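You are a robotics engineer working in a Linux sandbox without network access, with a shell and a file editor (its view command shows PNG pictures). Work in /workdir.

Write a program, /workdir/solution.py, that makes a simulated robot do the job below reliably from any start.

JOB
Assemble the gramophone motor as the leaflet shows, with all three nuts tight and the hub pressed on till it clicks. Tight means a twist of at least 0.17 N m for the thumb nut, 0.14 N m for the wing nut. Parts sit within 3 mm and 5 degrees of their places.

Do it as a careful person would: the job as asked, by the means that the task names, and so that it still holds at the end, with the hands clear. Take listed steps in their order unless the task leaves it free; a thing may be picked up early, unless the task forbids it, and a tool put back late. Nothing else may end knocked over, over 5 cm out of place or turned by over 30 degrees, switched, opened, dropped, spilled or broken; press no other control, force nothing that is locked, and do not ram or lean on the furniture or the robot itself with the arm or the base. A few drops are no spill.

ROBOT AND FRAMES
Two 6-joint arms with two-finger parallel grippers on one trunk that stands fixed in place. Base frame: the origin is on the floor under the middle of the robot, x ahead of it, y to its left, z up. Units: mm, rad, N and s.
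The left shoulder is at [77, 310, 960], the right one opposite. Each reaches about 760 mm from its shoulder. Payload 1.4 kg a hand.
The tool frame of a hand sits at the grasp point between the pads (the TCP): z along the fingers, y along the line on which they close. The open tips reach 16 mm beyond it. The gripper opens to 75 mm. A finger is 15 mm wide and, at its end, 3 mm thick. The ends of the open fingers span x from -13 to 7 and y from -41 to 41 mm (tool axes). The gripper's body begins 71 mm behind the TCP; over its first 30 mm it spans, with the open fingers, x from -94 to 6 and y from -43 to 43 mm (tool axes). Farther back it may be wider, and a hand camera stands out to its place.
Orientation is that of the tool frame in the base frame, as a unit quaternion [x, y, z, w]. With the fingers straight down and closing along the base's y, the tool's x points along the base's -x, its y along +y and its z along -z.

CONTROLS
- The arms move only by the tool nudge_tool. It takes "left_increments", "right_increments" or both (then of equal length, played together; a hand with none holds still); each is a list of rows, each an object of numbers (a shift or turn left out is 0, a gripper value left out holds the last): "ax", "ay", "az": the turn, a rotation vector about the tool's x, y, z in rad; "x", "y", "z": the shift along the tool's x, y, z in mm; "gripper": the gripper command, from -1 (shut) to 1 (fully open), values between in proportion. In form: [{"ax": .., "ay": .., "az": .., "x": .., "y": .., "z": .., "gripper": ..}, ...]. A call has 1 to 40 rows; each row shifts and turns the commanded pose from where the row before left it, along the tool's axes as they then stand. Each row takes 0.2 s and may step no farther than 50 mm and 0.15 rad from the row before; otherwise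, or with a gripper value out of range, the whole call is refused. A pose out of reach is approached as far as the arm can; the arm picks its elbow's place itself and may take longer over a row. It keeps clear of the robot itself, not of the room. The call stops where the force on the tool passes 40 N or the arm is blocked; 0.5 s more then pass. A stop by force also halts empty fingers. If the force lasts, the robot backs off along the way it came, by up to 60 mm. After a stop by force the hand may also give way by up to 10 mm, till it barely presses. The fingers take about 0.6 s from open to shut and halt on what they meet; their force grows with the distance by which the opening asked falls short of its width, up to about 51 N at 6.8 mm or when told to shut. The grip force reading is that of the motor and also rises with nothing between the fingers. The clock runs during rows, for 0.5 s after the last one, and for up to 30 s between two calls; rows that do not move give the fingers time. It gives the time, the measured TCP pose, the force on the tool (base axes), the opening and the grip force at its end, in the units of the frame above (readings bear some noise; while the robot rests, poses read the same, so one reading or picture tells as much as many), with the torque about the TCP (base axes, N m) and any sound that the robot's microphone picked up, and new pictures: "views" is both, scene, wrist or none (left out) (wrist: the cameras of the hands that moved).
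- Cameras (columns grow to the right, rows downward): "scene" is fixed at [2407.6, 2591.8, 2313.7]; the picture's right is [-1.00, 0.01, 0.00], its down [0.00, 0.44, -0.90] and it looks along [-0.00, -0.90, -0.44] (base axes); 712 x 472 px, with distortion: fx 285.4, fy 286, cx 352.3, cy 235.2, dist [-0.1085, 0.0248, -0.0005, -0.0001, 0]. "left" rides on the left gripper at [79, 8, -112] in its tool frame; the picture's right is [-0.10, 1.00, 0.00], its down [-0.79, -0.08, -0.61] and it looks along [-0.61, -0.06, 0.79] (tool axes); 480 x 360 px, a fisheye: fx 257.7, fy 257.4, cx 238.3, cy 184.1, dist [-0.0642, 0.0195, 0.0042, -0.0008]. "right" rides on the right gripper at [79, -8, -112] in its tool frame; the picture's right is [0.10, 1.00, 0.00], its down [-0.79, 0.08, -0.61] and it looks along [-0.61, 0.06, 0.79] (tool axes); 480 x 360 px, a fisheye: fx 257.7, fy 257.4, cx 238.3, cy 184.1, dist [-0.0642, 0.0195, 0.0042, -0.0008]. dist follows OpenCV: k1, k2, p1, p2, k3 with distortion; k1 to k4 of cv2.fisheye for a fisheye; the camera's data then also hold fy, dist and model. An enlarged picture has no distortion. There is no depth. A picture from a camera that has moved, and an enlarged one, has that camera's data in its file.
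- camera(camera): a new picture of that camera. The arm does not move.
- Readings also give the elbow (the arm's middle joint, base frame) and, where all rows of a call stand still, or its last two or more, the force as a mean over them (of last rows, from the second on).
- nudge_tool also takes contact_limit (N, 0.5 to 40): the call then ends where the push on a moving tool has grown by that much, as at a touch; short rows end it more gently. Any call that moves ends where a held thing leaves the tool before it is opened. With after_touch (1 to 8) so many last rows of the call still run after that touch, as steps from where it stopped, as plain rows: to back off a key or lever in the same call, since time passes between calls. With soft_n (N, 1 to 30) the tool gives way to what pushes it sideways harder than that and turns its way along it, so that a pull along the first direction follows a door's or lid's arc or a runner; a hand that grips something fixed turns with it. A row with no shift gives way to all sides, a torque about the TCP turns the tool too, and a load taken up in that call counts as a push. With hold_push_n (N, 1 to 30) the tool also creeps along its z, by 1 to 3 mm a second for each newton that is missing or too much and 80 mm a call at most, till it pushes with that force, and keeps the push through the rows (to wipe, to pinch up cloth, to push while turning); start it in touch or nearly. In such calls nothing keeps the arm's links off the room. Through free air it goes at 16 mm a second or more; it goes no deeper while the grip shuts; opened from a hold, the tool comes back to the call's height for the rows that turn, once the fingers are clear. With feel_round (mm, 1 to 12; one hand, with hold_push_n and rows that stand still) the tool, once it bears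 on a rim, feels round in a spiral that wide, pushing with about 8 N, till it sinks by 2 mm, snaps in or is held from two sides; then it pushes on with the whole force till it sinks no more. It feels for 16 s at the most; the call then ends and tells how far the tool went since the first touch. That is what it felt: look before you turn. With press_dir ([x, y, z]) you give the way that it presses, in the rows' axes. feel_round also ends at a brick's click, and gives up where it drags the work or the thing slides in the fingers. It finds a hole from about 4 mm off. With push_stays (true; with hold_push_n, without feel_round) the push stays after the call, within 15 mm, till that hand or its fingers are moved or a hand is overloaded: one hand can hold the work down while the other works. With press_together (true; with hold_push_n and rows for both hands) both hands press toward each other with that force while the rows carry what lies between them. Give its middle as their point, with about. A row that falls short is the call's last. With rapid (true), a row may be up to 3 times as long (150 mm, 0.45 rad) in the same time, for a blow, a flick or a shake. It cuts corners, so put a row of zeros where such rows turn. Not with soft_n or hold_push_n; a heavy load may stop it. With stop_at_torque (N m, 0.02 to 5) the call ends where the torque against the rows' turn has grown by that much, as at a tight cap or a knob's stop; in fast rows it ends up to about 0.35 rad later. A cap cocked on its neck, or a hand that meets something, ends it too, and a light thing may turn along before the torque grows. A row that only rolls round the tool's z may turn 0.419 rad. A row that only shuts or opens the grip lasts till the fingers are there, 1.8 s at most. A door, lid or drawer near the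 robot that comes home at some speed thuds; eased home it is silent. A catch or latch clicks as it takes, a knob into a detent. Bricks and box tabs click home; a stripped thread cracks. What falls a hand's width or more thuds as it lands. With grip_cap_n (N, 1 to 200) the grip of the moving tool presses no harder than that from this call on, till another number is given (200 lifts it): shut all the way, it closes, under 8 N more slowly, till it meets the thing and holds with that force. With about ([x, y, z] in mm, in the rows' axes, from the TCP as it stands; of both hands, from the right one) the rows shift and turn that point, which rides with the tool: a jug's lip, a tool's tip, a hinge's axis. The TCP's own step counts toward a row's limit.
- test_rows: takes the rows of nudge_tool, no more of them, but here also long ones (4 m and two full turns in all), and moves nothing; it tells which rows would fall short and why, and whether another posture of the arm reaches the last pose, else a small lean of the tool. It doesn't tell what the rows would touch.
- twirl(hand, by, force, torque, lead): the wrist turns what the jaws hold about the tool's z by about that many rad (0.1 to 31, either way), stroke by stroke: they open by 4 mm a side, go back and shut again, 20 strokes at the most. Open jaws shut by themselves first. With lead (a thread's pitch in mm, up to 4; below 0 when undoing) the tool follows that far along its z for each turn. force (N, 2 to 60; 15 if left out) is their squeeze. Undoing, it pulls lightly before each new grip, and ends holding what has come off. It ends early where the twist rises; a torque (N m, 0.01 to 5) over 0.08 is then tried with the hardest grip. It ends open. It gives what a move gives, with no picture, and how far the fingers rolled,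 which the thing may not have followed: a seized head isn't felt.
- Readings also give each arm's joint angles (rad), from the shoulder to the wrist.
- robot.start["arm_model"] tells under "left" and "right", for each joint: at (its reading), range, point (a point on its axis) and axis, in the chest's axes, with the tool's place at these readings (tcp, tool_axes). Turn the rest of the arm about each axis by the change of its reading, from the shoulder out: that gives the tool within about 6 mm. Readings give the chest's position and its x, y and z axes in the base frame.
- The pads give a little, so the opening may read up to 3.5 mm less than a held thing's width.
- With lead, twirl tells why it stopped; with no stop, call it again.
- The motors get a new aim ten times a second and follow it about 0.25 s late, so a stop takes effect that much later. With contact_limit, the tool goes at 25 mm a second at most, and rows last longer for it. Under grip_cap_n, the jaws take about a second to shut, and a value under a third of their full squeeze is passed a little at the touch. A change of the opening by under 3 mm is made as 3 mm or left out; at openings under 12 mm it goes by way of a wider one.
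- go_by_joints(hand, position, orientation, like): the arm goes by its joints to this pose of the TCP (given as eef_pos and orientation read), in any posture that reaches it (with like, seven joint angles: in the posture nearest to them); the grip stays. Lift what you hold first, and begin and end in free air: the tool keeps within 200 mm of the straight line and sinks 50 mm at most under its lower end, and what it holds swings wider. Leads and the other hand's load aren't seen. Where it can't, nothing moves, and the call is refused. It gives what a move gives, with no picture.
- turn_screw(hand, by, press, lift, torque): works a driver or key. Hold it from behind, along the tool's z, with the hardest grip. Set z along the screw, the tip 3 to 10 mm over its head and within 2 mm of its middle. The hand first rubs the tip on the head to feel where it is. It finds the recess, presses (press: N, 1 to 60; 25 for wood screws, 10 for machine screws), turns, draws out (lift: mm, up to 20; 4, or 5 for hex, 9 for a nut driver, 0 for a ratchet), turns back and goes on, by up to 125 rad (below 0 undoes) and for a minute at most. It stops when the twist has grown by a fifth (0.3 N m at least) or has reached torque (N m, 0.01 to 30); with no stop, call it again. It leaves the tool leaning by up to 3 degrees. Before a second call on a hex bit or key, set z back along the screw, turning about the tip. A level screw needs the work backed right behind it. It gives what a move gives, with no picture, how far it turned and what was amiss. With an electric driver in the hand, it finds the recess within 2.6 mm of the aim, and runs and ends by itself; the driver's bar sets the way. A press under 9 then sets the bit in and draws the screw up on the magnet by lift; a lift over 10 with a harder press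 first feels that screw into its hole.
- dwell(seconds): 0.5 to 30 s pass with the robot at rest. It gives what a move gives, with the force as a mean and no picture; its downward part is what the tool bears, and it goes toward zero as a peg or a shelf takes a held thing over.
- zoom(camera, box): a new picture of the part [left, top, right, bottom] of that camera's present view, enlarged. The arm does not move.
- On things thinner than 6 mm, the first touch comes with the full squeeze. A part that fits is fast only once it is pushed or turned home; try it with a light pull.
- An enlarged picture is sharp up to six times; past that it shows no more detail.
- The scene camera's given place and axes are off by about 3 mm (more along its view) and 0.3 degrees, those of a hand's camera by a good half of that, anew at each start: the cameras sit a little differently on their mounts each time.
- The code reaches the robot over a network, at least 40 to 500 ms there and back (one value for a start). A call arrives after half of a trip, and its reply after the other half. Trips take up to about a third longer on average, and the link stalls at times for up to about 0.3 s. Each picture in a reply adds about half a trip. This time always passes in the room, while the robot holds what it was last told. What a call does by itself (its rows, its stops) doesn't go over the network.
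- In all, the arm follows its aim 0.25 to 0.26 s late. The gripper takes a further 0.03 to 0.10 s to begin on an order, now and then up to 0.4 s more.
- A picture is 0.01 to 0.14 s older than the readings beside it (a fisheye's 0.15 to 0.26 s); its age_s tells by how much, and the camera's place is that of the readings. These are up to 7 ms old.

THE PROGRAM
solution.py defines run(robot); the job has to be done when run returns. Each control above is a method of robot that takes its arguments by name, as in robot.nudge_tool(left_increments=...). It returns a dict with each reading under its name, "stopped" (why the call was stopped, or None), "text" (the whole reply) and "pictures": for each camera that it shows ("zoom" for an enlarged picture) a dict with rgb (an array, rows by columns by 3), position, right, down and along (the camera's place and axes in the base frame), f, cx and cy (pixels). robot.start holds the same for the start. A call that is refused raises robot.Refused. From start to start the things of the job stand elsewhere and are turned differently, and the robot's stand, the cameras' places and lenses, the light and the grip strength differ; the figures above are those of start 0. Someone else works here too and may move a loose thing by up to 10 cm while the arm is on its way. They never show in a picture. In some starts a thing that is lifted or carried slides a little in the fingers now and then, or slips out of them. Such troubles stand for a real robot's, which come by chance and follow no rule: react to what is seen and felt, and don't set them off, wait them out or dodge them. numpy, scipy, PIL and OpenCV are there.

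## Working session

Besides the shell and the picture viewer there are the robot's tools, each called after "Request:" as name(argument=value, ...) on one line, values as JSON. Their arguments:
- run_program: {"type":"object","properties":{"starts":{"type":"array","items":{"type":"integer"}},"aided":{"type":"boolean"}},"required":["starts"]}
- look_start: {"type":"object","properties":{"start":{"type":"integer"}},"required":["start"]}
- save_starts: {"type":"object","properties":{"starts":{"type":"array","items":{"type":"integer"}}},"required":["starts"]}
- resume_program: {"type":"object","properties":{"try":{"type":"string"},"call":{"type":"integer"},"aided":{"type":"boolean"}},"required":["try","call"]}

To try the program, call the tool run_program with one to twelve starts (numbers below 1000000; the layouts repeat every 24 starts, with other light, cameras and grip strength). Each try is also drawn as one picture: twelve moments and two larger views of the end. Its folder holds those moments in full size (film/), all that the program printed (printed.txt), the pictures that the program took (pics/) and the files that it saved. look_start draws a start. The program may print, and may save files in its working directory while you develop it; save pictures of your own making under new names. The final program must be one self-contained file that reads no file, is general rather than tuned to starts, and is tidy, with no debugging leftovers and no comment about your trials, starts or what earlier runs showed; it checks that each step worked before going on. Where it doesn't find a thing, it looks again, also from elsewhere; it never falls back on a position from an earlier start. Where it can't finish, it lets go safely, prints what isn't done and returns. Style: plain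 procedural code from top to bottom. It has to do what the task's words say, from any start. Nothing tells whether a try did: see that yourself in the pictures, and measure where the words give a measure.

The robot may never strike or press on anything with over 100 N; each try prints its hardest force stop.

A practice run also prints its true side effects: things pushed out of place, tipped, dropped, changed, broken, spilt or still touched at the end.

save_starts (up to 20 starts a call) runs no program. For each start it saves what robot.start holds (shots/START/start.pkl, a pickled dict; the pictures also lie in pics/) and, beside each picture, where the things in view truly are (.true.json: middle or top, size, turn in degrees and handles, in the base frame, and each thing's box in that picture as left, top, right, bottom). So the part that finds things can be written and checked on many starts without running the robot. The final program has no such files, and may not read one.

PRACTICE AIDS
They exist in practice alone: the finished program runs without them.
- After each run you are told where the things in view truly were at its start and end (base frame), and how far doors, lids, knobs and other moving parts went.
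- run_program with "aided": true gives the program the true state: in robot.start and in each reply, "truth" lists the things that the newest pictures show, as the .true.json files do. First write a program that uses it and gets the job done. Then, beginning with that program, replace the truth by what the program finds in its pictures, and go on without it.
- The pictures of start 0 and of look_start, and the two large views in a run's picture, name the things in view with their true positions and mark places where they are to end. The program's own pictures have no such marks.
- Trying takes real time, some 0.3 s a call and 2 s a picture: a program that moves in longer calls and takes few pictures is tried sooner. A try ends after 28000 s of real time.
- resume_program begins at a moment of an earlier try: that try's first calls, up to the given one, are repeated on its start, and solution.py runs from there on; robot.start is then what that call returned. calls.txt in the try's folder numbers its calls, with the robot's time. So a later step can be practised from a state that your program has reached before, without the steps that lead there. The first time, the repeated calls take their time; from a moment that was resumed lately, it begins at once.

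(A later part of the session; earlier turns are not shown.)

Request:
run_program(starts=[26,29,32,37,28,41,43,47], aided=true)

```text
start 26: the program ran to its end; ended at 707 s after 310 calls; force stops 0; side effects: none; picture: runs/035_start26/film.png
truly, at the start (base frame, mm): spring barrel middle [623.0, 223.0, 768.0], turned 45.0 degrees; second wheel middle [570.0, -270.0, 788.0], turned -90.0 degrees; turntable spindle middle [570.0, -420.0, 805.0], turned -90.0 degrees; governor middle [570.0, -350.0, 789.0], turned -90.0 degrees; speed brake middle [497.0, -410.0, 790.0], turned -90.0 degrees; pillar middle [490.0, -285.0, 791.0], turned -90.0 degrees; pillar middle [490.0, -345.0, 791.0], turned -90.0 degrees; motor bridge middle [475.0, 183.0, 771.0], turned -90.0 degrees; pawl middle [341.0, -14.0, 757.0], turned 74.0 degrees; ratchet wheel middle [593.0, 44.0, 756.0], turned -95.0 degrees; thumb nut middle [411.0, -416.0, 759.0], turned -180.0 degrees; thumb nut middle [411.0, -297.0, 759.0], turned -51.0 degrees; wing nut middle [391.0, 87.0, 760.0], turned -32.0 degrees; turntable hub middle [594.0, -62.0, 768.0], turned -126.0 degrees; bridge rest middle [475.0, 183.0, 757.0], turned -90.0 degrees; motor bed middle [465.0, -85.0, 804.0], turned -90.0 degrees
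truly, at the end (base frame, mm): spring barrel middle [465.0, -35.0, 786.0], turned -30.0 degrees; second wheel middle [465.0, -80.0, 798.0], turned -127.0 degrees; turntable spindle middle [465.0, -116.0, 813.0], turned -45.0 degrees; governor middle [465.0, -144.0, 799.0], turned -15.0 degrees; speed brake middle [437.0, -144.0, 798.0], turned -90.0 degrees; pillar middle [465.0, 15.0, 799.0], turned -5.0 degrees; pillar middle [465.0, -185.0, 799.0], turned -168.0 degrees; motor bridge middle [528.0, 92.0, 759.0], turned -82.0 degrees; pawl middle [341.0, -14.0, 757.0], turned 74.0 degrees; ratchet wheel middle [593.0, 44.0, 756.0], turned -95.0 degrees; thumb nut middle [411.0, -416.0, 759.0], turned -180.0 degrees; thumb nut middle [411.0, -297.0, 759.0], turned -51.0 degrees; wing nut middle [393.0, 85.0, 760.0], turned -32.0 degrees; turntable hub middle [594.0, -62.0, 768.0], turned -126.0 degrees; peg board middle [529.0, -345.0, 767.0], turned -90.0 degrees; bridge rest middle [475.0, 183.0, 757.0], turned -90.0 degrees
 -82.0 tilt 155)
[297 t=629 r=1632/1127]   ov119 identify left [ 44. 134.   0.] -> None (bridge merit -0.61 score 0.34 [77.9 95.8 26.2] head 89 tilt 156 TRUE [ 63. 177.   7.] d [-15.  81. -19.] yaw -82.0 tilt 155)
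[298 t=629 r=1641/1133]   ov120 identify left [ 84. 112.   0.] -> None (bridge merit -0.71 score 0.42 [-45.1 127.7  34.3] head -179 tilt 90 TRUE [ 63. 177.   7.] d [108.  49. -27.] yaw -82.0 tilt 155)
[299 t=656 r=1647/1138]   travel left miss [-1.3 -1.9  1.   0.1 -0.3 -0.5] gap 74.5 
[300 t=656 r=1649/1140] ov121 spots [(46, 296), (70, 230), (94, 64)]
[301 t=656 r=1656/1141]   ov122 identify left [ 46. 296.   0.] -> None (bridge merit -0.95 score 0.57 [-12.8 263.5  52.3] head 111 tilt 125 TRUE [ 63. 177.   7.] d [ 76. -86. -45.] yaw -82.0 tilt 155)
[302 t=656 r=1667/1147]   ov123 identify left [ 70. 230.   0.] -> None (bridge merit 0.21 score 0.28 [ 45.  238.8   9.7] head 7 tilt 180 TRUE [ 63. 177.   7.] d [ 18. -62.  -3.] yaw -82.0 tilt 155)
[303 t=656 r=1676/1152]   ov124 identify left [94. 64.  0.] -> None (bridge merit -0.94 score 0.53 [-49.1  57.1  32. ] head 76 tilt 76 TRUE [ 63. 177.   7.] d [112. 120. -25.] yaw -82.0 tilt 155)
[304 t=675 r=1682/1158]   travel left miss [ 0.1 -0.3 -2.2  0.1  0.2  0. ] gap 74.5 
[305 t=675 r=1684/1159] ov125 spots [(66, 226), (40, 294), (76, 140), (72, 180), (174, 184), (52, 134), (80, 112), (110, 62), (90, 68)]
[306 t=675 r=1692/1160]   ov126 identify left [ 66. 226.   0.] -> None (bridge merit 0.06 score 0.45 [116.2 192.1  55.9] head 127 tilt 134 TRUE [ 63. 177.   7.] d [-53. -15. -49.] yaw -82.0 tilt 155)
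[307 t=675 r=1705/1167]   ov127 identify left [ 40. 294.   0.] -> None (bridge merit 0.01 score 0.25 [ 40.3 244.7  29.5] head 9 tilt 24 TRUE [ 63. 177.   7.] d [ 23. -68. -23.] yaw -82.0 tilt 155)
[308 t=675 r=1718/1174]   ov128 identify left [ 76. 140.   0.] -> None (bridge merit -0.01 score 0.20 [ 94.6 114.   70.1] head -117 tilt 90 TRUE [ 63. 177.   7.] d [-32.  63. -63.] yaw -82.0 tilt 155)
[309 t=675 r=1730/1180]   ov129 identify left [ 72. 180.   0.] -> bridge (bridge merit 0.81 score 0.87 [124.1 157.9  66.4] head -66 tilt 90 TRUE [ 63. 177.   7.] d [-61.  19. -59.] yaw -82.0 tilt 155)
[309 t=675 r=1730/1180] AFTER SLIP bridge False
[309 t=675 r=1732/1180] PLAN bridge NONE [124.1 157.9  66.4] head -66 tilt 90 TRUE [ 63. 177.   7.] d [-61.  19. -59.] yaw -82.0 tilt 155
Stopped: the bridge lies where no grip reaches it
Not done: bridge, left thumb nut, right thumb nut, pawl, ratchet, wing nut, hub

start 29: the program ran to its end; ended at 1159 s after 554 calls; force stops 0; side effects: none; picture: runs/035_start29/film.png
truly, at the start (base frame, mm): spring barrel middle [570.0, 115.0, 768.0], turned -90.0 degrees; second wheel middle [570.0, -270.0, 788.0], turned -90.0 degrees; turntable spindle middle [570.0, -420.0, 805.0], turned -90.0 degrees; governor middle [570.0, -350.0, 789.0], turned -90.0 degrees; speed brake middle [497.0, -410.0, 790.0], turned -90.0 degrees; pillar middle [490.0, -285.0, 791.0], turned -90.0 degrees; pillar middle [490.0, -345.0, 791.0], turned -90.0 degrees; motor bridge middle [475.0, 183.0, 771.0], turned -90.0 degrees; pawl middle [311.0, -9.0, 745.0], turned 88.0 degrees; ratchet wheel middle [537.0, 218.0, 756.0], turned 5.0 degrees; thumb nut middle [372.0, 134.0, 759.0], turned 75.0 degrees; thumb nut middle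 [328.0, -47.0, 759.0], turned 124.0 degrees; wing nut middle [352.0, -225.0, 760.0], turned -26.0 degrees; turntable hub middle [594.0, -11.0, 768.0], turned 95.0 degrees; bridge rest middle [475.0, 183.0, 757.0], turned -90.0 degrees; peg board middle [530.0, -345.0, 767.0], turned -90.0 degrees
truly, at the end (base frame, mm): spring barrel middle [465.0, -35.0, 786.0], turned -131.0 degrees; second wheel middle [465.0, -80.0, 798.0], turned -15.0 degrees; turntable spindle middle [465.0, -116.0, 813.0], turned -46.0 degrees; governor middle [464.0, -144.0, 799.0], turned -15.0 degrees; speed brake middle [436.0, -144.0, 798.0], turned -90.0 degrees; pillar middle [465.0, 15.0, 799.0], turned -15.0 degrees; pillar middle [465.0, -185.0, 799.0], turned -170.0 degrees; motor bridge middle [465.0, -85.0, 839.0], turned -90.0 degrees; pawl middle [468.0, -61.0, 843.0], turned -88.0 degrees; ratchet wheel middle [465.0, -35.0, 842.0], turned -66.0 degrees; thumb nut middle [465.0, 15.0, 845.0], turned 70.0 degrees; thumb nut middle [465.0, -185.0, 845.0], turned 82.0 degrees; wing nut middle [353.0, -226.0, 760.0], turned -26.0 degrees; turntable hub middle [594.0, -11.0, 768.0], turned 95.0 degrees; peg board middle [529.0, -345.0, 767.0], turned -90.0 degrees; bridge rest middle [475.0, 183.0, 757.0], turned -90.0 degrees
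2410]   ov203 refit left ratchet score 0.53/694 moved [-0.3 -0.1  0.1 -0.2  0.3  0. ] [ 72.7 303.7   4.4] head -4 tilt 0 TRUE [ 72. 303.   4.] d [-1. -1. -0.] yaw 5.0 tilt 0
[533 t=1112 r=2907/2412]     steer drop 0.0 miss [ 0.1 -0.3 -1.2  0.  -0.  -0. ] z 19.3 slack 2.5 Fz 1.7
[534 t=1113 r=2909/2415]     steer drop 0.0 miss [ 0.8 -0.2  0.1 -0.  -0.2  0.1] z 17.9 slack 2.1 Fz 2.4
[536 t=1117 r=2924/2430]   took ratchet True gap 35.4 grip force 59.1
[537 t=1120 r=2929/2434]   travel left miss [-0.9 -3.5 -0.5  0.2 -0.2 -0.4] gap 35.4 weight -0.3
[538 t=1120 r=2931/2436]   ov204 held ratchet True score 0.60 moved [-0.3  0.1 -0.1  0.1 -0.1 -0. ] gap 35.4 [  0.9  52.9 123.7] head -75 tilt 0 TRUE [  1.  53. 123.] d [ 0.  0. -1.] yaw -66.0 tilt 1
[539 t=1120 r=2934/2438]   ov205 bed_offset left score 0.66/936 moved [-0.2  0.5  0.8 -0.4  0.1 -0.2] 
[540 t=1123 r=2938/2443]     steer drop 0.0 miss [ 0.1 -0.2 -2.4  0.1 -0.1 -0. ] z 134.4 slack 1.9 Fz 0.3
[541 t=1123 r=2940/2444]   ov206 bed_offset left score 0.65/744 moved [-0.7 -0.6  0.1 -0.   0.  -0.1] 
[542 t=1125 r=2944/2448]     steer drop 6.0 miss [ 2.2 -1.  11.  -0.5 -0.5 -0. ] z 123.5 slack -3.1 Fz 1.0
[543 t=1126 r=2947/2451]     steer drop 0.3 miss [-0.1  0.2  0.1 -0.   0.1 -0.1] z 123.4 slack -2.8 Fz -0.2
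[544 t=1129 r=2953/2458]     steer drop 6.6 miss [-0.3 -0.6  8.5 -0.3 -0.3  0. ] z 114.9 slack 2.0 Fz -1.1
[544 t=1129 r=2953/2458]   touch_down True goal [ -1.97  53.67 104.17]
[545 t=1131 r=2961/2465]   lowered, height 0.1
[549 t=1136 r=2977/2481]   ov207 bed_offset left score 0.66/1142 moved [ 0.1  1.5  0.8 -0.3  0.1 -0.1] 
[550 t=1136 r=2981/2483]   ov208 HEIGHT ratchet 0.1 score 0.50 [-0.1 49.6 90.1] head -75 tilt 0 TRUE [ 0. 50. 90.] d [ 0.  0. -0.] yaw -66.0 tilt 0
[550 t=1136 r=2981/2483] checkpoint ratchet
[550 t=1136 r=2981/2483] PLAN wing nut right cost 4.6 leans -35 55 from [-113.55 -139.1     8.16] to SEAT
[552 t=1147 r=2995/2497]   travel right miss [-1.7  2.6  0.6  0.4 -0.  -0.3] gap 62.1 
[553 t=1147 r=2999/2498]   ov209 identify right [-113.55 -139.1     8.16] -> wing nut (wing nut merit 0.47 score 0.52 [-110.7 -140.9    8.3] head -25 tilt 90 TRUE [-112. -141.    8.] d [-1. -0. -0.] yaw -26.0 tilt 90)
[553 t=1147 r=2999/2498]   took wing nut False gap 62.1 grip force 0.1
[553 t=1147 r=3002/2498] PLAN wing nut NONE [-110.7 -140.9    8.3] head -25 tilt 90 TRUE [-112. -141.    8.] d [-1. -0. -0.] yaw -26.0 tilt 90
Stopped: the wing nut lies where no grip reaches it
Not done: wing nut, hub

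start 32: the program ran to its end; ended at 1044 s after 494 calls; force stops 0; side effects: none; picture: runs/035_start32/film.png
truly, at the start (base frame, mm): spring barrel middle [570.0, 165.0, 768.0], turned -90.0 degrees; second wheel middle [570.0, -220.0, 788.0], turned -90.0 degrees; turntable spindle middle [570.0, -370.0, 805.0], turned -90.0 degrees; governor middle [570.0, -300.0, 789.0], turned -90.0 degrees; speed brake middle [497.0, -360.0, 790.0], turned -90.0 degrees; pillar middle [490.0, -235.0, 791.0], turned -90.0 degrees; pillar middle [490.0, -295.0, 791.0], turned -90.0 degrees; motor bridge middle [475.0, 233.0, 771.0], turned -90.0 degrees; pawl middle [404.0, 189.0, 757.0], turned -29.0 degrees; ratchet wheel middle [555.0, 300.0, 756.0], turned -121.0 degrees; thumb nut middle [430.0, -353.0, 759.0], turned -115.0 degrees; thumb nut middle [296.0, -253.0, 747.0], turned 25.0 degrees; wing nut middle [339.0, 1.0, 760.0], turned -144.0 degrees; turntable hub middle [620.0, 66.0, 768.0], turned -178.0 degrees; bridge rest middle [475.0, 233.0, 757.0], turned -90.0 degrees; motor bed middle [465.0, -35.0, 804.0], turned -90.0 degrees
truly, at the end (base frame, mm): spring barrel middle [465.0, 15.0, 786.0], turned -135.0 degrees; second wheel middle [465.0, -30.0, 798.0], turned -34.0 degrees; turntable spindle middle [465.0, -66.0, 813.0], turned -60.0 degrees; governor middle [465.0, -94.0, 799.0], turned -19.0 degrees; speed brake middle [392.0, -93.0, 771.0], turned -92.0 degrees; pillar middle [490.0, -235.0, 791.0], turned -90.0 degrees; pillar middle [490.0, -295.0, 791.0], turned -90.0 degrees; motor bridge middle [475.0, 233.0, 771.0], turned -90.0 degrees; pawl middle [404.0, 189.0, 757.0], turned -29.0 degrees; ratchet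 wheel middle [555.0, 300.0, 756.0], turned -121.0 degrees; thumb nut middle [430.0, -353.0, 759.0], turned -115.0 degrees; thumb nut middle [296.0, -253.0, 747.0], turned 25.0 degrees; wing nut middle [341.0, 2.0, 760.0], turned -144.0 degrees; turntable hub middle [620.0, 66.0, 768.0], turned -178.0 degrees; bridge rest middle [475.0, 233.0, 757.0], turned -90.0 degrees; peg board middle [530.0, -295.0, 767.0], turned -90.0 degrees
e (brake merit 0.20 score 0.22 [  87.9 -286.2   17.6] head 147 tilt 90 TRUE [-73. -58.  19.] d [-161.  228.    1.] yaw -92.0 tilt 112)
[480 t=1019 r=2455/1583]   travel right miss [-1.7  0.9  0.6 -0.2 -0.1  0.1] gap 74.5 
[481 t=1019 r=2457/1583] ov284 spots [(-92, -60), (2, -156), (110, -190)]
[482 t=1019 r=2460/1585]   ov285 identify right [-92. -60.   0.] -> None (brake merit 0.06 score 0.43 [-76.  -53.5  21.3] head 94 tilt 116 TRUE [-73. -58.  19.] d [ 3. -4. -2.] yaw -92.0 tilt 112)
[483 t=1019 r=2467/1589]   ov286 identify right [   2. -156.    0.] -> None (brake merit -0.01 score 0.34 [  15.4 -133.7   31.7] head 90 tilt 164 TRUE [-73. -58.  19.] d [-88.  76. -13.] yaw -92.0 tilt 112)
[484 t=1019 r=2473/1592]   ov287 identify right [ 110. -190.    0.] -> None (brake merit -0.06 score 0.25 [ 101.1 -153.2   12.1] head -90 tilt 90 TRUE [-73. -58.  19.] d [-174.   95.    7.] yaw -92.0 tilt 112)
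[485 t=1028 r=2477/1596]   travel right miss [-2.2  2.6 -1.1 -0.2 -0.1  0.2] gap 74.5 
[486 t=1028 r=2478/1597] ov288 spots [(0, -160), (-94, -58), (110, -190), (134, -154)]
[487 t=1028 r=2482/1599]   ov289 identify right [   0. -160.    0.] -> None (brake merit 0.20 score 0.23 [  10.3 -136.    21.7] head -90 tilt 90 TRUE [-73. -58.  19.] d [-83.  78.  -3.] yaw -92.0 tilt 112)
[488 t=1028 r=2486/1601]   ov290 identify right [-94. -58.   0.] -> None (brake merit 0.08 score 0.19 [-107.1  -53.3   31.3] head 93 tilt 1 TRUE [-73. -58.  19.] d [ 34.  -5. -12.] yaw -92.0 tilt 112)
[489 t=1028 r=2492/1605]   ov291 identify right [ 110. -190.    0.] -> None (brake merit 0.01 score 0.24 [  96.1 -178.1   23.7] head 153 tilt 53 TRUE [-73. -58.  19.] d [-169.  120.   -5.] yaw -92.0 tilt 112)
[490 t=1028 r=2497/1608]   ov292 identify right [ 134. -154.    0.] -> None (brake merit -0.26 score 0.09 [  88.5 -136.2   12.4] head -93 tilt 90 TRUE [-73. -58.  19.] d [-161.   78.    7.] yaw -92.0 tilt 112)
[491 t=1039 r=2501/1612]   travel right miss [-1.3  0.2  1.6 -0.1 -0.2 -0. ] gap 74.5 
[492 t=1039 r=2502/1613] ov293 spots [(-98, -56), (2, -152), (-66, -72)]
[493 t=1039 r=2506/1614]   ov294 identify right [-98. -56.   0.] -> brake (brake merit 0.33 score 0.40 [-77.  -59.8  16.8] head -87 tilt 91 TRUE [-73. -58.  19.] d [4. 2. 2.] yaw -92.0 tilt 112)
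[493 t=1039 r=2506/1614]   took brake False gap 74.5 grip force 0.1
Stopped: the brake could not be brought to its place
Not done: brake, left pillar, right pillar, bridge, left thumb nut, right thumb nut, pawl, ratchet, wing nut, hub

start 37: the program ran to its end; ended at 889 s after 522 calls; force stops 0; side effects: none; picture: runs/035_start37/film.png
truly, at the start (base frame, mm): spring barrel middle [572.0, 185.0, 768.0], turned 44.0 degrees; second wheel middle [570.0, -220.0, 788.0], turned -90.0 degrees; turntable spindle middle [570.0, -370.0, 805.0], turned -90.0 degrees; governor middle [570.0, -300.0, 789.0], turned -90.0 degrees; speed brake middle [497.0, -360.0, 790.0], turned -90.0 degrees; pillar middle [490.0, -235.0, 791.0], turned -90.0 degrees; pillar middle [490.0, -295.0, 791.0], turned -90.0 degrees; motor bridge middle [475.0, 233.0, 771.0], turned -90.0 degrees; pawl middle [378.0, -245.0, 757.0], turned -55.0 degrees; ratchet wheel middle [601.0, 26.0, 756.0], turned 115.0 degrees; thumb nut middle [412.0, 253.0, 759.0], turned -28.0 degrees; thumb nut middle [431.0, -284.0, 759.0], turned -73.0 degrees; wing nut middle [353.0, 182.0, 760.0], turned 145.0 degrees; turntable hub middle [645.0, 306.0, 756.0], turned -58.0 degrees; bridge rest middle [475.0, 233.0, 757.0], turned -90.0 degrees; peg board middle [530.0, -295.0, 767.0], turned -90.0 degrees
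truly, at the end (base frame, mm): spring barrel middle [465.0, 15.0, 786.0], turned -1.0 degrees; second wheel middle [465.0, -30.0, 798.0], turned -24.0 degrees; turntable spindle middle [465.0, -66.0, 813.0], turned -44.0 degrees; governor middle [465.0, -94.0, 799.0], turned -17.0 degrees; speed brake middle [437.0, -95.0, 798.0], turned -90.0 degrees; pillar middle [465.0, 65.0, 799.0], turned -35.0 degrees; pillar middle [465.0, -135.0, 799.0], turned -174.0 degrees; motor bridge middle [465.0, -36.0, 839.0], turned -90.0 degrees; pawl middle [469.0, -11.0, 843.0], turned -90.0 degrees; ratchet wheel middle [465.0, 15.0, 842.0], turned 101.0 degrees; thumb nut middle [465.0, 65.0, 845.0], turned -56.0 degrees; thumb nut middle [465.0, -135.0, 845.0], turned -66.0 degrees; wing nut middle [355.0, 181.0, 760.0], turned 145.0 degrees; turntable hub middle [645.0, 306.0, 756.0], turned -58.0 degrees; bridge rest middle [475.0, 233.0, 757.0], turned -90.0 degrees; peg board middle [529.0, -294.0, 767.0], turned -90.0 degrees
 -0.2  0.4] [138.6  59.3   6.5] head -46 tilt 1 TRUE [136.  61.   4.] d [-3.  2. -2.] yaw 115.0 tilt 0
[501 t=854 r=2663/2207]     steer drop 0.0 miss [-0.7  1.8  0.4 -0.   0.3  0.4] z 19.1 slack 1.8 Fz 2.1
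[502 t=855 r=2669/2213]     steer drop 0.0 miss [0.2 0.7 0.2 0.3 0.2 0.2] z 19.3 slack 1.7 Fz 0.3
[504 t=858 r=2686/2230]   took ratchet True gap 35.2 grip force 54.6
[505 t=860 r=2692/2236]   travel left miss [ 2.2 -2.2  7.  -0.6 -0.3 -0. ] gap 35.2 weight 0.9
[506 t=860 r=2693/2237]   ov169 held ratchet True score 0.48 moved [ 1.6 -0.3  0.6  0.   0.1 -0. ] gap 35.2 [ -2.9  53.  114.4] head -60 tilt 1 TRUE [ -3.  56. 114.] d [-0.  3. -0.] yaw 102.0 tilt 1
[507 t=860 r=2695/2239]   ov170 bed_offset left score 0.62/880 moved [-0.3 -2.1  0.2 -0.3  0.2 -0.3] 
[508 t=863 r=2700/2243]     steer drop 0.0 miss [ 1.2 -0.2 -1.3 -0.4  0.3  0.1] z 133.7 slack -5.0 Fz -0.7
[509 t=863 r=2701/2244]   ov171 bed_offset left score 0.62/902 moved [0.  0.3 0.2 0.  0.  0. ] 
[510 t=864 r=2704/2247]     steer drop 6.0 miss [ 0.2  1.3  2.8  0.1 -0.1  0.3] z 131.0 slack -1.6 Fz 0.4
[511 t=865 r=2706/2249]     steer drop 4.9 miss [-2.   1.4  4.   0.3  0.2  0.4] z 127.0 slack -0.8 Fz 0.8
[512 t=866 r=2709/2252]     steer drop 0.9 miss [ 0.   0.4  4.  -0.   0.1 -0.1] z 123.0 slack -4.0 Fz -0.1
[513 t=868 r=2721/2264]     steer drop 5.7 miss [-0.7 -0.6  7.3 -0.3  0.1 -0. ] z 115.7 slack 1.7 Fz -0.5
[513 t=868 r=2721/2264]   touch_down True goal [ -3.74  54.94 104.64]
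[514 t=870 r=2733/2276]   lowered, height -0.7
[518 t=873 r=2746/2289]   ov172 bed_offset left score 0.64/927 moved [-0.3 -1.3  0.5 -0.2  0.1 -0.2] 
[519 t=873 r=2749/2290]   ov173 HEIGHT ratchet 0.1 score 0.45 [ 0.1 50.1 90.1] head -60 tilt 0 TRUE [ 0. 50. 90.] d [-0. -0. -0.] yaw 101.0 tilt 0
[519 t=873 r=2749/2290] checkpoint ratchet
[519 t=873 r=2749/2290] PLAN wing nut left cost 3.4 leans -30 60 from [-114.11  216.47    8.06] to SEAT
[520 t=880 r=2756/2297]   travel left miss [-3.  -0.  -0.1 -0.6  0.4  0.8] gap 62.0 
[521 t=880 r=2760/2298]   ov174 identify left [-114.11  216.47    8.06] -> wing nut (wing nut merit 0.55 score 0.59 [-112.7  216.7    8.5] head 146 tilt 90 TRUE [-110.  216.    8.] d [ 3. -1. -1.] yaw 145.0 tilt 90)
[521 t=880 r=2760/2298]   took wing nut False gap 62.0 grip force 0.0
[521 t=880 r=2763/2298] PLAN wing nut NONE [-112.7  216.7    8.5] head 146 tilt 90 TRUE [-110.  216.    8.] d [ 3. -1. -1.] yaw 145.0 tilt 90
Stopped: the wing nut lies where no grip reaches it
Not done: wing nut, hub

start 28: the program ran to its end; ended at 826 s after 453 calls; force stops 0; side effects: none; picture: runs/035_start28/film.png
truly, at the start (base frame, mm): spring barrel middle [651.0, 140.0, 763.0], turned -109.0 degrees; second wheel middle [570.0, -320.0, 788.0], turned -90.0 degrees; turntable spindle middle [570.0, -470.0, 805.0], turned -90.0 degrees; governor middle [570.0, -400.0, 789.0], turned -90.0 degrees; speed brake middle [497.0, -460.0, 790.0], turned -90.0 degrees; pillar middle [490.0, -335.0, 791.0], turned -90.0 degrees; pillar middle [490.0, -395.0, 791.0], turned -90.0 degrees; motor bridge middle [475.0, 133.0, 771.0], turned -90.0 degrees; pawl middle [341.0, -98.0, 757.0], turned -80.0 degrees; ratchet wheel middle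 [542.0, 34.0, 756.0], turned 171.0 degrees; thumb nut middle [422.0, -470.0, 759.0], turned 100.0 degrees; thumb nut middle [398.0, -413.0, 759.0], turned -27.0 degrees; wing nut middle [390.0, 159.0, 760.0], turned 77.0 degrees; turntable hub middle [587.0, -78.0, 768.0], turned 28.0 degrees; bridge rest middle [475.0, 133.0, 757.0], turned -90.0 degrees; motor bed middle [465.0, -135.0, 804.0], turned -90.0 degrees
truly, at the end (base frame, mm): spring barrel middle [465.0, -85.0, 786.0], turned -111.0 degrees; second wheel middle [465.0, -130.0, 798.0], turned -15.0 degrees; turntable spindle middle [465.0, -166.0, 813.0], turned -59.0 degrees; governor middle [465.0, -195.0, 799.0], turned 10.0 degrees; speed brake middle [436.0, -195.0, 798.0], turned -89.0 degrees; pillar middle [465.0, -35.0, 799.0], turned -14.0 degrees; pillar middle [465.0, -235.0, 799.0], turned -172.0 degrees; motor bridge middle [464.0, -135.0, 839.0], turned -90.0 degrees; pawl middle [468.0, -111.0, 843.0], turned -90.0 degrees; ratchet wheel middle [464.0, -85.0, 842.0], turned 118.0 degrees; thumb nut middle [465.0, -235.0, 845.0], turned 115.0 degrees; thumb nut middle [465.0, -35.0, 845.0], turned -8.0 degrees; wing nut middle [390.0, 161.0, 760.0], turned 77.0 degrees; turntable hub middle [587.0, -78.0, 768.0], turned 28.0 degrees; peg board middle [529.0, -395.0, 767.0], turned -90.0 degrees; bridge rest middle [475.0, 133.0, 757.0], turned -90.0 degrees
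[427 t=781 r=2505/2088] checkpoint pawl
[427 t=781 r=2505/2088] PLAN ratchet left cost 2.5 leans 30 30 from [ 77.62 170.46   4.1 ] to SEAT
[429 t=789 r=2514/2097]   travel left miss [-1.1  1.7 -2.4  0.3  0.2  0.6] gap 57.9 
[430 t=789 r=2517/2098]   ov137 identify left [ 77.62 170.46   4.1 ] -> ratchet (ratchet merit 0.52 score 0.55 [ 73.5 170.7   4.3] head 175 tilt 0 TRUE [ 77. 169.   4.] d [ 4. -2. -0.] yaw 171.0 tilt 0)
[432 t=792 r=2523/2104]   ov138 refit left ratchet score 0.58/689 moved [ 0.9 -1.4 -1.8  0.   0.  -1.1] [ 74.4 169.3   2.6] head -23 tilt 0 TRUE [ 77. 169.   4.] d [ 3. -0.  1.] yaw 171.0 tilt 0
[433 t=794 r=2525/2106]     steer drop 0.0 miss [ 1.  -2.1 -0.  -0.1 -0.2  0.4] z 16.0 slack 0.9 Fz 0.1
[434 t=795 r=2527/2108]     steer drop 0.0 miss [-0.4  1.1  0.  -0.  -0.1 -0.1] z 15.9 slack 0.9 Fz 1.3
[436 t=799 r=2545/2126]   took ratchet True gap 34.8 grip force 57.3
[437 t=801 r=2550/2131]   travel left miss [ 3.4 -2.4  1.8  0.2 -0.3  0. ] gap 34.8 weight -0.8
[438 t=801 r=2552/2132]   ov139 held ratchet True score 0.52 moved [-0.8 -0.1 -0.3  0.1 -0.1 -0. ] gap 34.8 [ -3.6  52.3 122.4] head -75 tilt 0 TRUE [ -1.  52. 122.] d [ 3. -0. -0.] yaw 119.0 tilt 0
[439 t=801 r=2554/2134]   ov140 bed_offset left score 0.67/782 moved [-2.8  0.2 -0.2 -0.7 -0.1 -0.3] 
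[440 t=803 r=2557/2137]     steer drop 0.0 miss [ 0.2  0.1 -0.5 -0.2 -0.1 -0.1] z 131.1 slack -1.7 Fz -0.8
[441 t=803 r=2558/2138]   ov141 bed_offset left score 0.67/773 moved [-0.3 -0.1 -0.5 -0.   0.   0. ] 
[442 t=805 r=2560/2140]     steer drop 6.0 miss [-2.1  1.6  2.7  0.3  0.1  0.5] z 128.2 slack 1.5 Fz -0.3
[443 t=806 r=2563/2143]     steer drop 4.6 miss [-0.2  0.4  7.9 -0.4 -0.1  0.4] z 120.3 slack -2.0 Fz -0.7
[444 t=808 r=2571/2151]     steer drop 5.5 miss [-0.  -0.1  9.6 -0.4  0.1  0.1] z 110.6 slack 2.9 Fz -1.4
[444 t=808 r=2571/2151]   touch_down True goal [ -4.17  54.35 102.12]
[447 t=813 r=2614/2194]     wiggled z 102.3 slack 17.9
[447 t=813 r=2614/2194]   lowered, height 0.1
[451 t=817 r=2635/2214]   ov142 bed_offset left score 0.68/905 moved [-2.6  0.7  0.5 -0.6 -0.2 -0.2] 
[452 t=817 r=2637/2216]   ov143 HEIGHT ratchet -0.6 score 0.49 [ 0.2 49.4 89.4] head -75 tilt 0 TRUE [-1. 50. 90.] d [-1.  1.  1.] yaw 118.0 tilt 0
[452 t=817 r=2637/2216] checkpoint ratchet
[452 t=817 r=2641/2216] PLAN wing nut NONE [-77.9 294.6   8.4] head -103 tilt 90 TRUE [-75. 296.   8.] d [ 3.  1. -0.] yaw 77.0 tilt 90
Stopped: the wing nut lies where no grip reaches it
Not done: wing nut, hub

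start 41: the program ran to its end; ended at 306 s after 154 calls; force stops 0; side effects: none; picture: runs/035_start41/film.png
truly, at the start (base frame, mm): spring barrel middle [585.0, 179.0, 768.0], turned 77.0 degrees; second wheel middle [570.0, -220.0, 788.0], turned -90.0 degrees; turntable spindle middle [570.0, -370.0, 805.0], turned -90.0 degrees; governor middle [570.0, -300.0, 789.0], turned -90.0 degrees; speed brake middle [497.0, -360.0, 790.0], turned -90.0 degrees; pillar middle [490.0, -235.0, 791.0], turned -90.0 degrees; pillar middle [490.0, -295.0, 791.0], turned -90.0 degrees; motor bridge middle [475.0, 233.0, 771.0], turned -90.0 degrees; pawl middle [311.0, -191.0, 745.0], turned 150.0 degrees; ratchet wheel middle [638.0, 296.0, 751.0], turned 2.0 degrees; thumb nut middle [313.0, -70.0, 749.0], turned 165.0 degrees; thumb nut middle [315.0, -113.0, 751.0], turned 21.0 degrees; wing nut middle [332.0, -27.0, 760.0], turned -164.0 degrees; turntable hub middle [575.0, 65.0, 768.0], turned -90.0 degrees; bridge rest middle [475.0, 233.0, 757.0], turned -90.0 degrees; motor bed middle [465.0, -35.0, 804.0], turned -90.0 degrees
truly, at the end (base frame, mm): spring barrel middle [465.0, 15.0, 786.0], turned 28.0 degrees; second wheel middle [465.0, -30.0, 798.0], turned -37.0 degrees; turntable spindle middle [465.0, -66.0, 813.0], turned -45.0 degrees; governor middle [554.0, -140.0, 781.0], turned 52.0 degrees; speed brake middle [497.0, -360.0, 790.0], turned -90.0 degrees; pillar middle [490.0, -235.0, 791.0], turned -90.0 degrees; pillar middle [490.0, -295.0, 791.0], turned -90.0 degrees; motor bridge middle [475.0, 233.0, 771.0], turned -90.0 degrees; pawl middle [311.0, -191.0, 745.0], turned 150.0 degrees; ratchet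 wheel middle [638.0, 296.0, 751.0], turned 2.0 degrees; thumb nut middle [313.0, -70.0, 749.0], turned 165.0 degrees; thumb nut middle [315.0, -113.0, 750.0], turned 21.0 degrees; wing nut middle [334.0, -27.0, 760.0], turned -164.0 degrees; turntable hub middle [575.0, 65.0, 768.0], turned -90.0 degrees; bridge rest middle [475.0, 233.0, 757.0], turned -90.0 degrees; peg board middle [530.0, -295.0, 767.0], turned -90.0 degrees
d [ 0.1 -0.3 -0.3 -0.  -0.  -0. ] 
[130 t=265 r=692/358]     steer drop 6.0 miss [ 0.6  1.5  8.8  0.1 -0.2 -0.2] z 152.6 slack -1.1 Fz -0.2
[131 t=266 r=694/360]     steer drop 0.8 miss [ 0.8  0.1 -0.1  0.1  0.  -0.3] z 152.7 slack -0.1 Fz -2.1
[132 t=267 r=696/362]     steer drop 0.9 miss [-0.4  0.5 -0.2 -0.   0.  -0.3] z 152.9 slack 1.1 Fz -3.1
[133 t=269 r=704/370]     steer drop 10.7 miss [ 0.8  0.3 13.5  0.1  0.   0.2] z 139.4 slack 3.8 Fz -0.9
[133 t=269 r=704/370]   touch_down True goal [-0.04  3.06 82.24]
[134 t=272 r=721/387]   lowered, height -0.8
[138 t=276 r=734/400]   ov59 bed_offset right score 0.65/805 moved [ 0.6 -0.7  0.7  0.   0.  -0.1] 
[139 t=276 r=738/401]   ov60 HEIGHT second wheel 1.0 score 0.42 [-0.6  5.  46.9] head 75 tilt 0 TRUE [ 0.  5. 46.] d [ 1.  0. -1.] yaw -37.0 tilt 0
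[139 t=276 r=738/401] checkpoint second wheel
[139 t=276 r=738/401] PLAN governor right cost 1.3 leans 20 20 from [ 101.47 -267.68   37.  ] to SEAT
[140 t=283 r=746/408]   travel right miss [-0.7  0.3 -1.3 -0.2  0.1 -0.2] gap 51.8 
[141 t=283 r=747/409]   ov61 refit right governor score 0.65/511 moved [ 1.9  0.1  0.1 -0.2  0.1 -0. ] [ 103.4 -267.6   37.1] head -0 tilt 0 TRUE [ 105. -265.   37.] d [ 2.  3. -0.] yaw -90.0 tilt 0
[143 t=285 r=750/412]   ov62 refit right governor score 0.62/560 moved [-1.   1.6  1.2 -0.  -0.1  0. ] [ 102.4 -266.    38.2] head -0 tilt 0 TRUE [ 105. -265.   37.] d [ 3.  1. -1.] yaw -90.0 tilt 0
[144 t=286 r=752/414]     steer drop 0.0 miss [-0.2  1.2  0.5 -0.1 -0.3 -0.2] z 69.3 slack 2.4 Fz 0.0
[146 t=290 r=765/427]   took governor True gap 31.0 grip force 58.0
[147 t=290 r=771/433] STOPPED stopped in row 6 (right hand): the held thing left the tool; the commanded pose is now the measured one
[151 t=299 r=778/440]   travel right miss [-1.5 -0.4 -0.8 -0.2  0.3 -0.2] gap 74.7 
[152 t=299 r=780/441] ov63 spots [(100, -100), (132, -84), (110, -188), (0, -156), (108, -272)]
[153 t=299 r=783/443]   ov64 identify right [ 100. -100.    0.] -> governor (governor merit 0.53 score 0.57 [  88.  -106.3   29.3] head -80 tilt 180 TRUE [  89. -105.   29.] d [ 1.  1. -0.] yaw 52.0 tilt 180)
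[153 t=299 r=783/443] AFTER SLIP governor False
[153 t=299 r=784/443] PLAN governor NONE [  88.  -106.3   29.3] head -80 tilt 180 TRUE [  89. -105.   29.] d [ 1.  1. -0.] yaw 52.0 tilt 180
Stopped: the governor lies where no grip reaches it
Not done: governor, brake, left pillar, right pillar, bridge, left thumb nut, right thumb nut, pawl, ratchet, wing nut, hub

start 43: the program ran to its end; ended at 862 s after 412 calls; force stops 0; side effects: none; picture: runs/035_start43/film.png
truly, at the start (base frame, mm): spring barrel middle [586.0, 156.0, 768.0], turned -80.0 degrees; second wheel middle [570.0, -220.0, 788.0], turned -90.0 degrees; turntable spindle middle [570.0, -370.0, 805.0], turned -90.0 degrees; governor middle [570.0, -300.0, 789.0], turned -90.0 degrees; speed brake middle [497.0, -360.0, 790.0], turned -90.0 degrees; pillar middle [490.0, -235.0, 791.0], turned -90.0 degrees; pillar middle [490.0, -295.0, 791.0], turned -90.0 degrees; motor bridge middle [475.0, 233.0, 771.0], turned -90.0 degrees; pawl middle [413.0, 137.0, 757.0], turned -8.0 degrees; ratchet wheel middle [598.0, 298.0, 756.0], turned -13.0 degrees; thumb nut middle [314.0, -82.0, 750.0], turned 16.0 degrees; thumb nut middle [334.0, -274.0, 759.0], turned 6.0 degrees; wing nut middle [403.0, 188.0, 760.0], turned 157.0 degrees; turntable hub middle [583.0, 7.0, 768.0], turned 178.0 degrees; bridge rest middle [475.0, 233.0, 757.0], turned -90.0 degrees; motor bed middle [465.0, -35.0, 804.0], turned -90.0 degrees
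truly, at the end (base frame, mm): spring barrel middle [464.0, 15.0, 786.0], turned -119.0 degrees; second wheel middle [465.0, -30.0, 798.0], turned -30.0 degrees; turntable spindle middle [465.0, -66.0, 813.0], turned -61.0 degrees; governor middle [465.0, -94.0, 799.0], turned -23.0 degrees; speed brake middle [437.0, -94.0, 798.0], turned -90.0 degrees; pillar middle [465.0, 64.0, 799.0], turned -35.0 degrees; pillar middle [466.0, -135.0, 799.0], turned -173.0 degrees; motor bridge middle [465.0, -36.0, 839.0], turned -90.0 degrees; pawl middle [413.0, 137.0, 757.0], turned -8.0 degrees; ratchet wheel middle [598.0, 298.0, 756.0], turned -13.0 degrees; thumb nut middle [465.0, 65.0, 845.0], turned 103.0 degrees; thumb nut middle [465.0, -135.0, 845.0], turned 16.0 degrees; wing nut middle [405.0, 187.0, 760.0], turned 157.0 degrees; turntable hub middle [583.0, 7.0, 768.0], turned 178.0 degrees; peg board middle [530.0, -295.0, 767.0], turned -90.0 degrees; bridge rest middle [475.0, 233.0, 757.0], turned -90.0 degrees
  1.3 -0.9 -0.8 -0.1] Tz 0.06 Fz -0.1
[395 t=813 r=2482/2025]     swing to 104 at 104 gap 32.4/32.2 grip 0.1 stop False miss [-2.4  2.5 -0.6 -0.1  0.1  0.1] Tz -0.02 Fz -0.7
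[396 t=818 r=2506/2049]     swing to -104 at -103 gap 20.2/22.3 grip 21.5 stop False miss [ 0.3 -4.4  0.9 -1.3 -0.7 -0.1] Tz 0.05 Fz 1.2
[397 t=821 r=2521/2064]     swing to 104 at 104 gap 32.4/32.5 grip 0.1 stop False miss [-4.4  3.7 -0.1 -0.1 -0.   0.1] Tz -0.01 Fz 0.7
[398 t=826 r=2549/2093]     swing to -104 at -103 gap 20.2/21.8 grip 17.0 stop False miss [ 0.2 -5.7  0.8 -1.6 -0.7 -0.1] Tz 0.04 Fz -0.2
[399 t=829 r=2560/2104]     swing to 104 at 104 gap 32.4/32.8 grip 0.0 stop False miss [-4.   3.2  1.1 -0.2 -0.1  0.1] Tz -0.01 Fz 0.0
[400 t=833 r=2588/2131]     swing to -104 at -103 gap 20.2/22.3 grip 21.5 stop False miss [ 0.  -4.5  1.3 -1.4 -0.8 -0.1] Tz 0.07 Fz 0.9
[401 t=836 r=2602/2145]     swing to 104 at 104 gap 32.4/32.5 grip 0.1 stop False miss [-4.3  2.5  0.7 -0.1 -0.   0.1] Tz -0.08 Fz 0.1
[402 t=840 r=2624/2167]     swing to -104 at -103 gap 20.2/22.0 grip 23.7 stop False miss [ 0.3 -3.3  1.7 -1.4 -0.8 -0.1] Tz 0.03 Fz -0.1
[403 t=844 r=2639/2182]     swing to 104 at 104 gap 32.4/31.9 grip 0.1 stop False miss [-4.4  2.7  0.5 -0.2 -0.   0.1] Tz -0.05 Fz -0.1
[404 t=844 r=2648/2191] STOPPED stopped in row 2 (right hand): the torque grew by the amount asked; the commanded pose is now the measured one
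[404 t=845 r=2648/2191]     swing to -104 at 102 gap 20.2/22.6 grip 23.2 stop True miss [-3.3  4.4  0.3  0.1 -0.3  0. ] Tz -0.01 Fz -1.1
[405 t=847 r=2654/2197]     swing to 34 at 35 gap 32.4/32.8 grip 0.1 stop False miss [ 1.4 -0.4  2.8 -0.3 -0.5 -0. ] Tz 0.09 Fz -1.3
[406 t=847 r=2671/2214] STOPPED stopped in row 8 (right hand): the torque grew by the amount asked; the commanded pose is now the measured one
[406 t=851 r=2671/2214]     swing to -34 at 17 gap 0.0/21.2 grip 49.4 stop True miss [-0.7 -1.5  2.8 -0.2  0.2  0. ] Tz -0.11 Fz 0.1
[410 t=856 r=2685/2228]   ov123 bed_offset right score 0.63/1020 moved [ 0.4 -1.1  0.4  0.2 -0.2  0.1] 
[411 t=856 r=2687/2229]   ov124 HEIGHT right thumb nut 0.6 score 0.48 [  -0.5 -100.    93.5] head -107 tilt 0 TRUE [   0. -100.   93.] d [ 0. -0. -1.] yaw 16.0 tilt 0
[411 t=856 r=2687/2229] checkpoint right thumb nut
[411 t=856 r=2689/2229] PLAN pawl NONE [137.2 404.2   0.5] head 150 tilt 111 TRUE [-52. 172.   5.] d [-189. -232.    4.] yaw -8.0 tilt 0
Stopped: the pawl lies where no grip reaches it
Not done: pawl, ratchet, wing nut, hub

start 47: the program ran to its end; ended at 815 s after 461 calls; force stops 0; side effects: none; picture: runs/035_start47/film.png
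truly, at the start (base frame, mm): spring barrel middle [582.0, 178.0, 768.0], turned 2.0 degrees; second wheel middle [570.0, -220.0, 788.0], turned -90.0 degrees; turntable spindle middle [570.0, -370.0, 805.0], turned -90.0 degrees; governor middle [570.0, -300.0, 789.0], turned -90.0 degrees; speed brake middle [497.0, -360.0, 790.0], turned -90.0 degrees; pillar middle [490.0, -235.0, 791.0], turned -90.0 degrees; pillar middle [490.0, -295.0, 791.0], turned -90.0 degrees; motor bridge middle [475.0, 233.0, 771.0], turned -90.0 degrees; pawl middle [311.0, 0.0, 745.0], turned 76.0 degrees; ratchet wheel middle [565.0, 255.0, 756.0], turned -90.0 degrees; thumb nut middle [381.0, -217.0, 759.0], turned 80.0 degrees; thumb nut middle [376.0, 128.0, 759.0], turned -50.0 degrees; wing nut middle [344.0, -171.0, 760.0], turned 175.0 degrees; turntable hub middle [580.0, 34.0, 768.0], turned -15.0 degrees; motor bed middle [465.0, -35.0, 804.0], turned -90.0 degrees; bridge rest middle [475.0, 233.0, 757.0], turned -90.0 degrees
truly, at the end (base frame, mm): spring barrel middle [464.0, 15.0, 786.0], turned -49.0 degrees; second wheel middle [464.0, -30.0, 798.0], turned -30.0 degrees; turntable spindle middle [465.0, -66.0, 813.0], turned -47.0 degrees; governor middle [465.0, -94.0, 799.0], turned -19.0 degrees; speed brake middle [436.0, -94.0, 798.0], turned -90.0 degrees; pillar middle [465.0, 64.0, 799.0], turned -35.0 degrees; pillar middle [465.0, -136.0, 799.0], turned -150.0 degrees; motor bridge middle [465.0, -35.0, 839.0], turned -90.0 degrees; pawl middle [468.0, -12.0, 843.0], turned -89.0 degrees; ratchet wheel middle [465.0, 15.0, 842.0], turned -158.0 degrees; thumb nut middle [465.0, -135.0, 845.0], turned 69.0 degrees; thumb nut middle [465.0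, 65.0, 845.0], turned -66.0 degrees; wing nut middle [346.0, -171.0, 760.0], turned 175.0 degrees; turntable hub middle [580.0, 34.0, 768.0], turned -15.0 degrees; peg board middle [530.0, -295.0, 767.0], turned -90.0 degrees; bridge rest middle [475.0, 233.0, 757.0], turned -90.0 degrees
77 r=2363/1934]   ov140 refit left ratchet score 0.48/697 moved [-1.   0.4  1.1 -0.   0.   0.1] [101.2 287.5   5.6] head -7 tilt 0 TRUE [100. 290.   4.] d [-1.  2. -2.] yaw -90.0 tilt 0
[440 t=778 r=2367/1938]     steer drop 0.0 miss [-1.3  0.2  0.3 -0.   0.1 -0. ] z 18.9 slack -0.6 Fz 2.4
[442 t=782 r=2384/1955]   took ratchet True gap 35.6 grip force 57.2
[443 t=785 r=2390/1961]   travel left miss [-1.8  0.6  5.  -0.4 -0.3  0. ] gap 35.6 weight 2.0
[444 t=785 r=2391/1962]   ov141 held ratchet True score 0.53 moved [ 0.4  0.1  0.   0.  -0.3 -0. ] gap 35.6 [  1.6  49.9 118. ] head -75 tilt 0 TRUE [  2.  50. 117.] d [ 0.  0. -1.] yaw -158.0 tilt 1
[445 t=785 r=2393/1963]   ov142 bed_offset left score 0.63/659 moved [-0.9 -0.6  0.7 -0.5 -0.1  0. ] 
[446 t=787 r=2396/1966]     steer drop 0.0 miss [-0.4 -2.5  2.3 -0.4 -0.3 -0.2] z 129.8 slack -7.0 Fz -0.3
[447 t=787 r=2397/1967]   ov143 bed_offset left score 0.62/697 moved [-1.1 -1.1  1.1  0.  -0.1 -0.2] 
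[448 t=788 r=2399/1969]     steer drop 2.8 miss [-0.5 -1.7  1.6 -0.   0.  -0.2] z 127.9 slack -6.1 Fz -1.0
[449 t=788 r=2400/1971]     steer drop 1.2 miss [-0.2 -1.1  0.2 -0.  -0.  -0.1] z 127.7 slack -5.1 Fz -0.1
[450 t=789 r=2402/1973]     steer drop 1.0 miss [-0.1  0.1 -0.1  0.   0.  -0.2] z 127.8 slack -4.0 Fz -0.4
[451 t=791 r=2410/1980]     steer drop 9.9 miss [-0.1 -0.9 15.4 -0.1 -0.1 -0.1] z 112.4 slack -3.9 Fz -0.3
[451 t=791 r=2410/1980]   touch_down True goal [ -2.68  50.75 105.17]
[452 t=793 r=2419/1989]   lowered, height -1.2
[456 t=797 r=2430/2000]   ov144 bed_offset left score 0.62/1108 moved [-1.2 -1.1  0.2 -0.5 -0.1 -0. ] 
[457 t=797 r=2432/2001]   ov145 HEIGHT ratchet 0.5 score 0.47 [ 0.4 50.2 90.5] head -75 tilt 0 TRUE [ 0. 50. 90.] d [-0. -0. -1.] yaw -158.0 tilt 0
[457 t=797 r=2433/2001] checkpoint ratchet
[457 t=797 r=2433/2001] PLAN wing nut right cost 3.7 leans -30 60 from [-124.34 -134.45    8.3 ] to SEAT
[459 t=806 r=2443/2011]   travel right miss [ 0.4 -0.2 -2.  -0.2  0.1 -0. ] gap 62.4 
[460 t=806 r=2447/2012]   ov146 identify right [-124.34 -134.45    8.3 ] -> wing nut (wing nut merit 0.50 score 0.57 [-121.1 -138.     8.5] head -7 tilt 89 TRUE [-119. -136.    8.] d [ 2.  2. -1.] yaw 175.0 tilt 90)
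[460 t=806 r=2447/2012]   took wing nut False gap 62.4 grip force 0.1
[460 t=806 r=2451/2012] PLAN wing nut NONE [-121.1 -138.     8.5] head 173 tilt 89 TRUE [-119. -136.    8.] d [ 2.  2. -1.] yaw 175.0 tilt 90
Stopped: the wing nut lies where no grip reaches it
Not done: wing nut, hub
```

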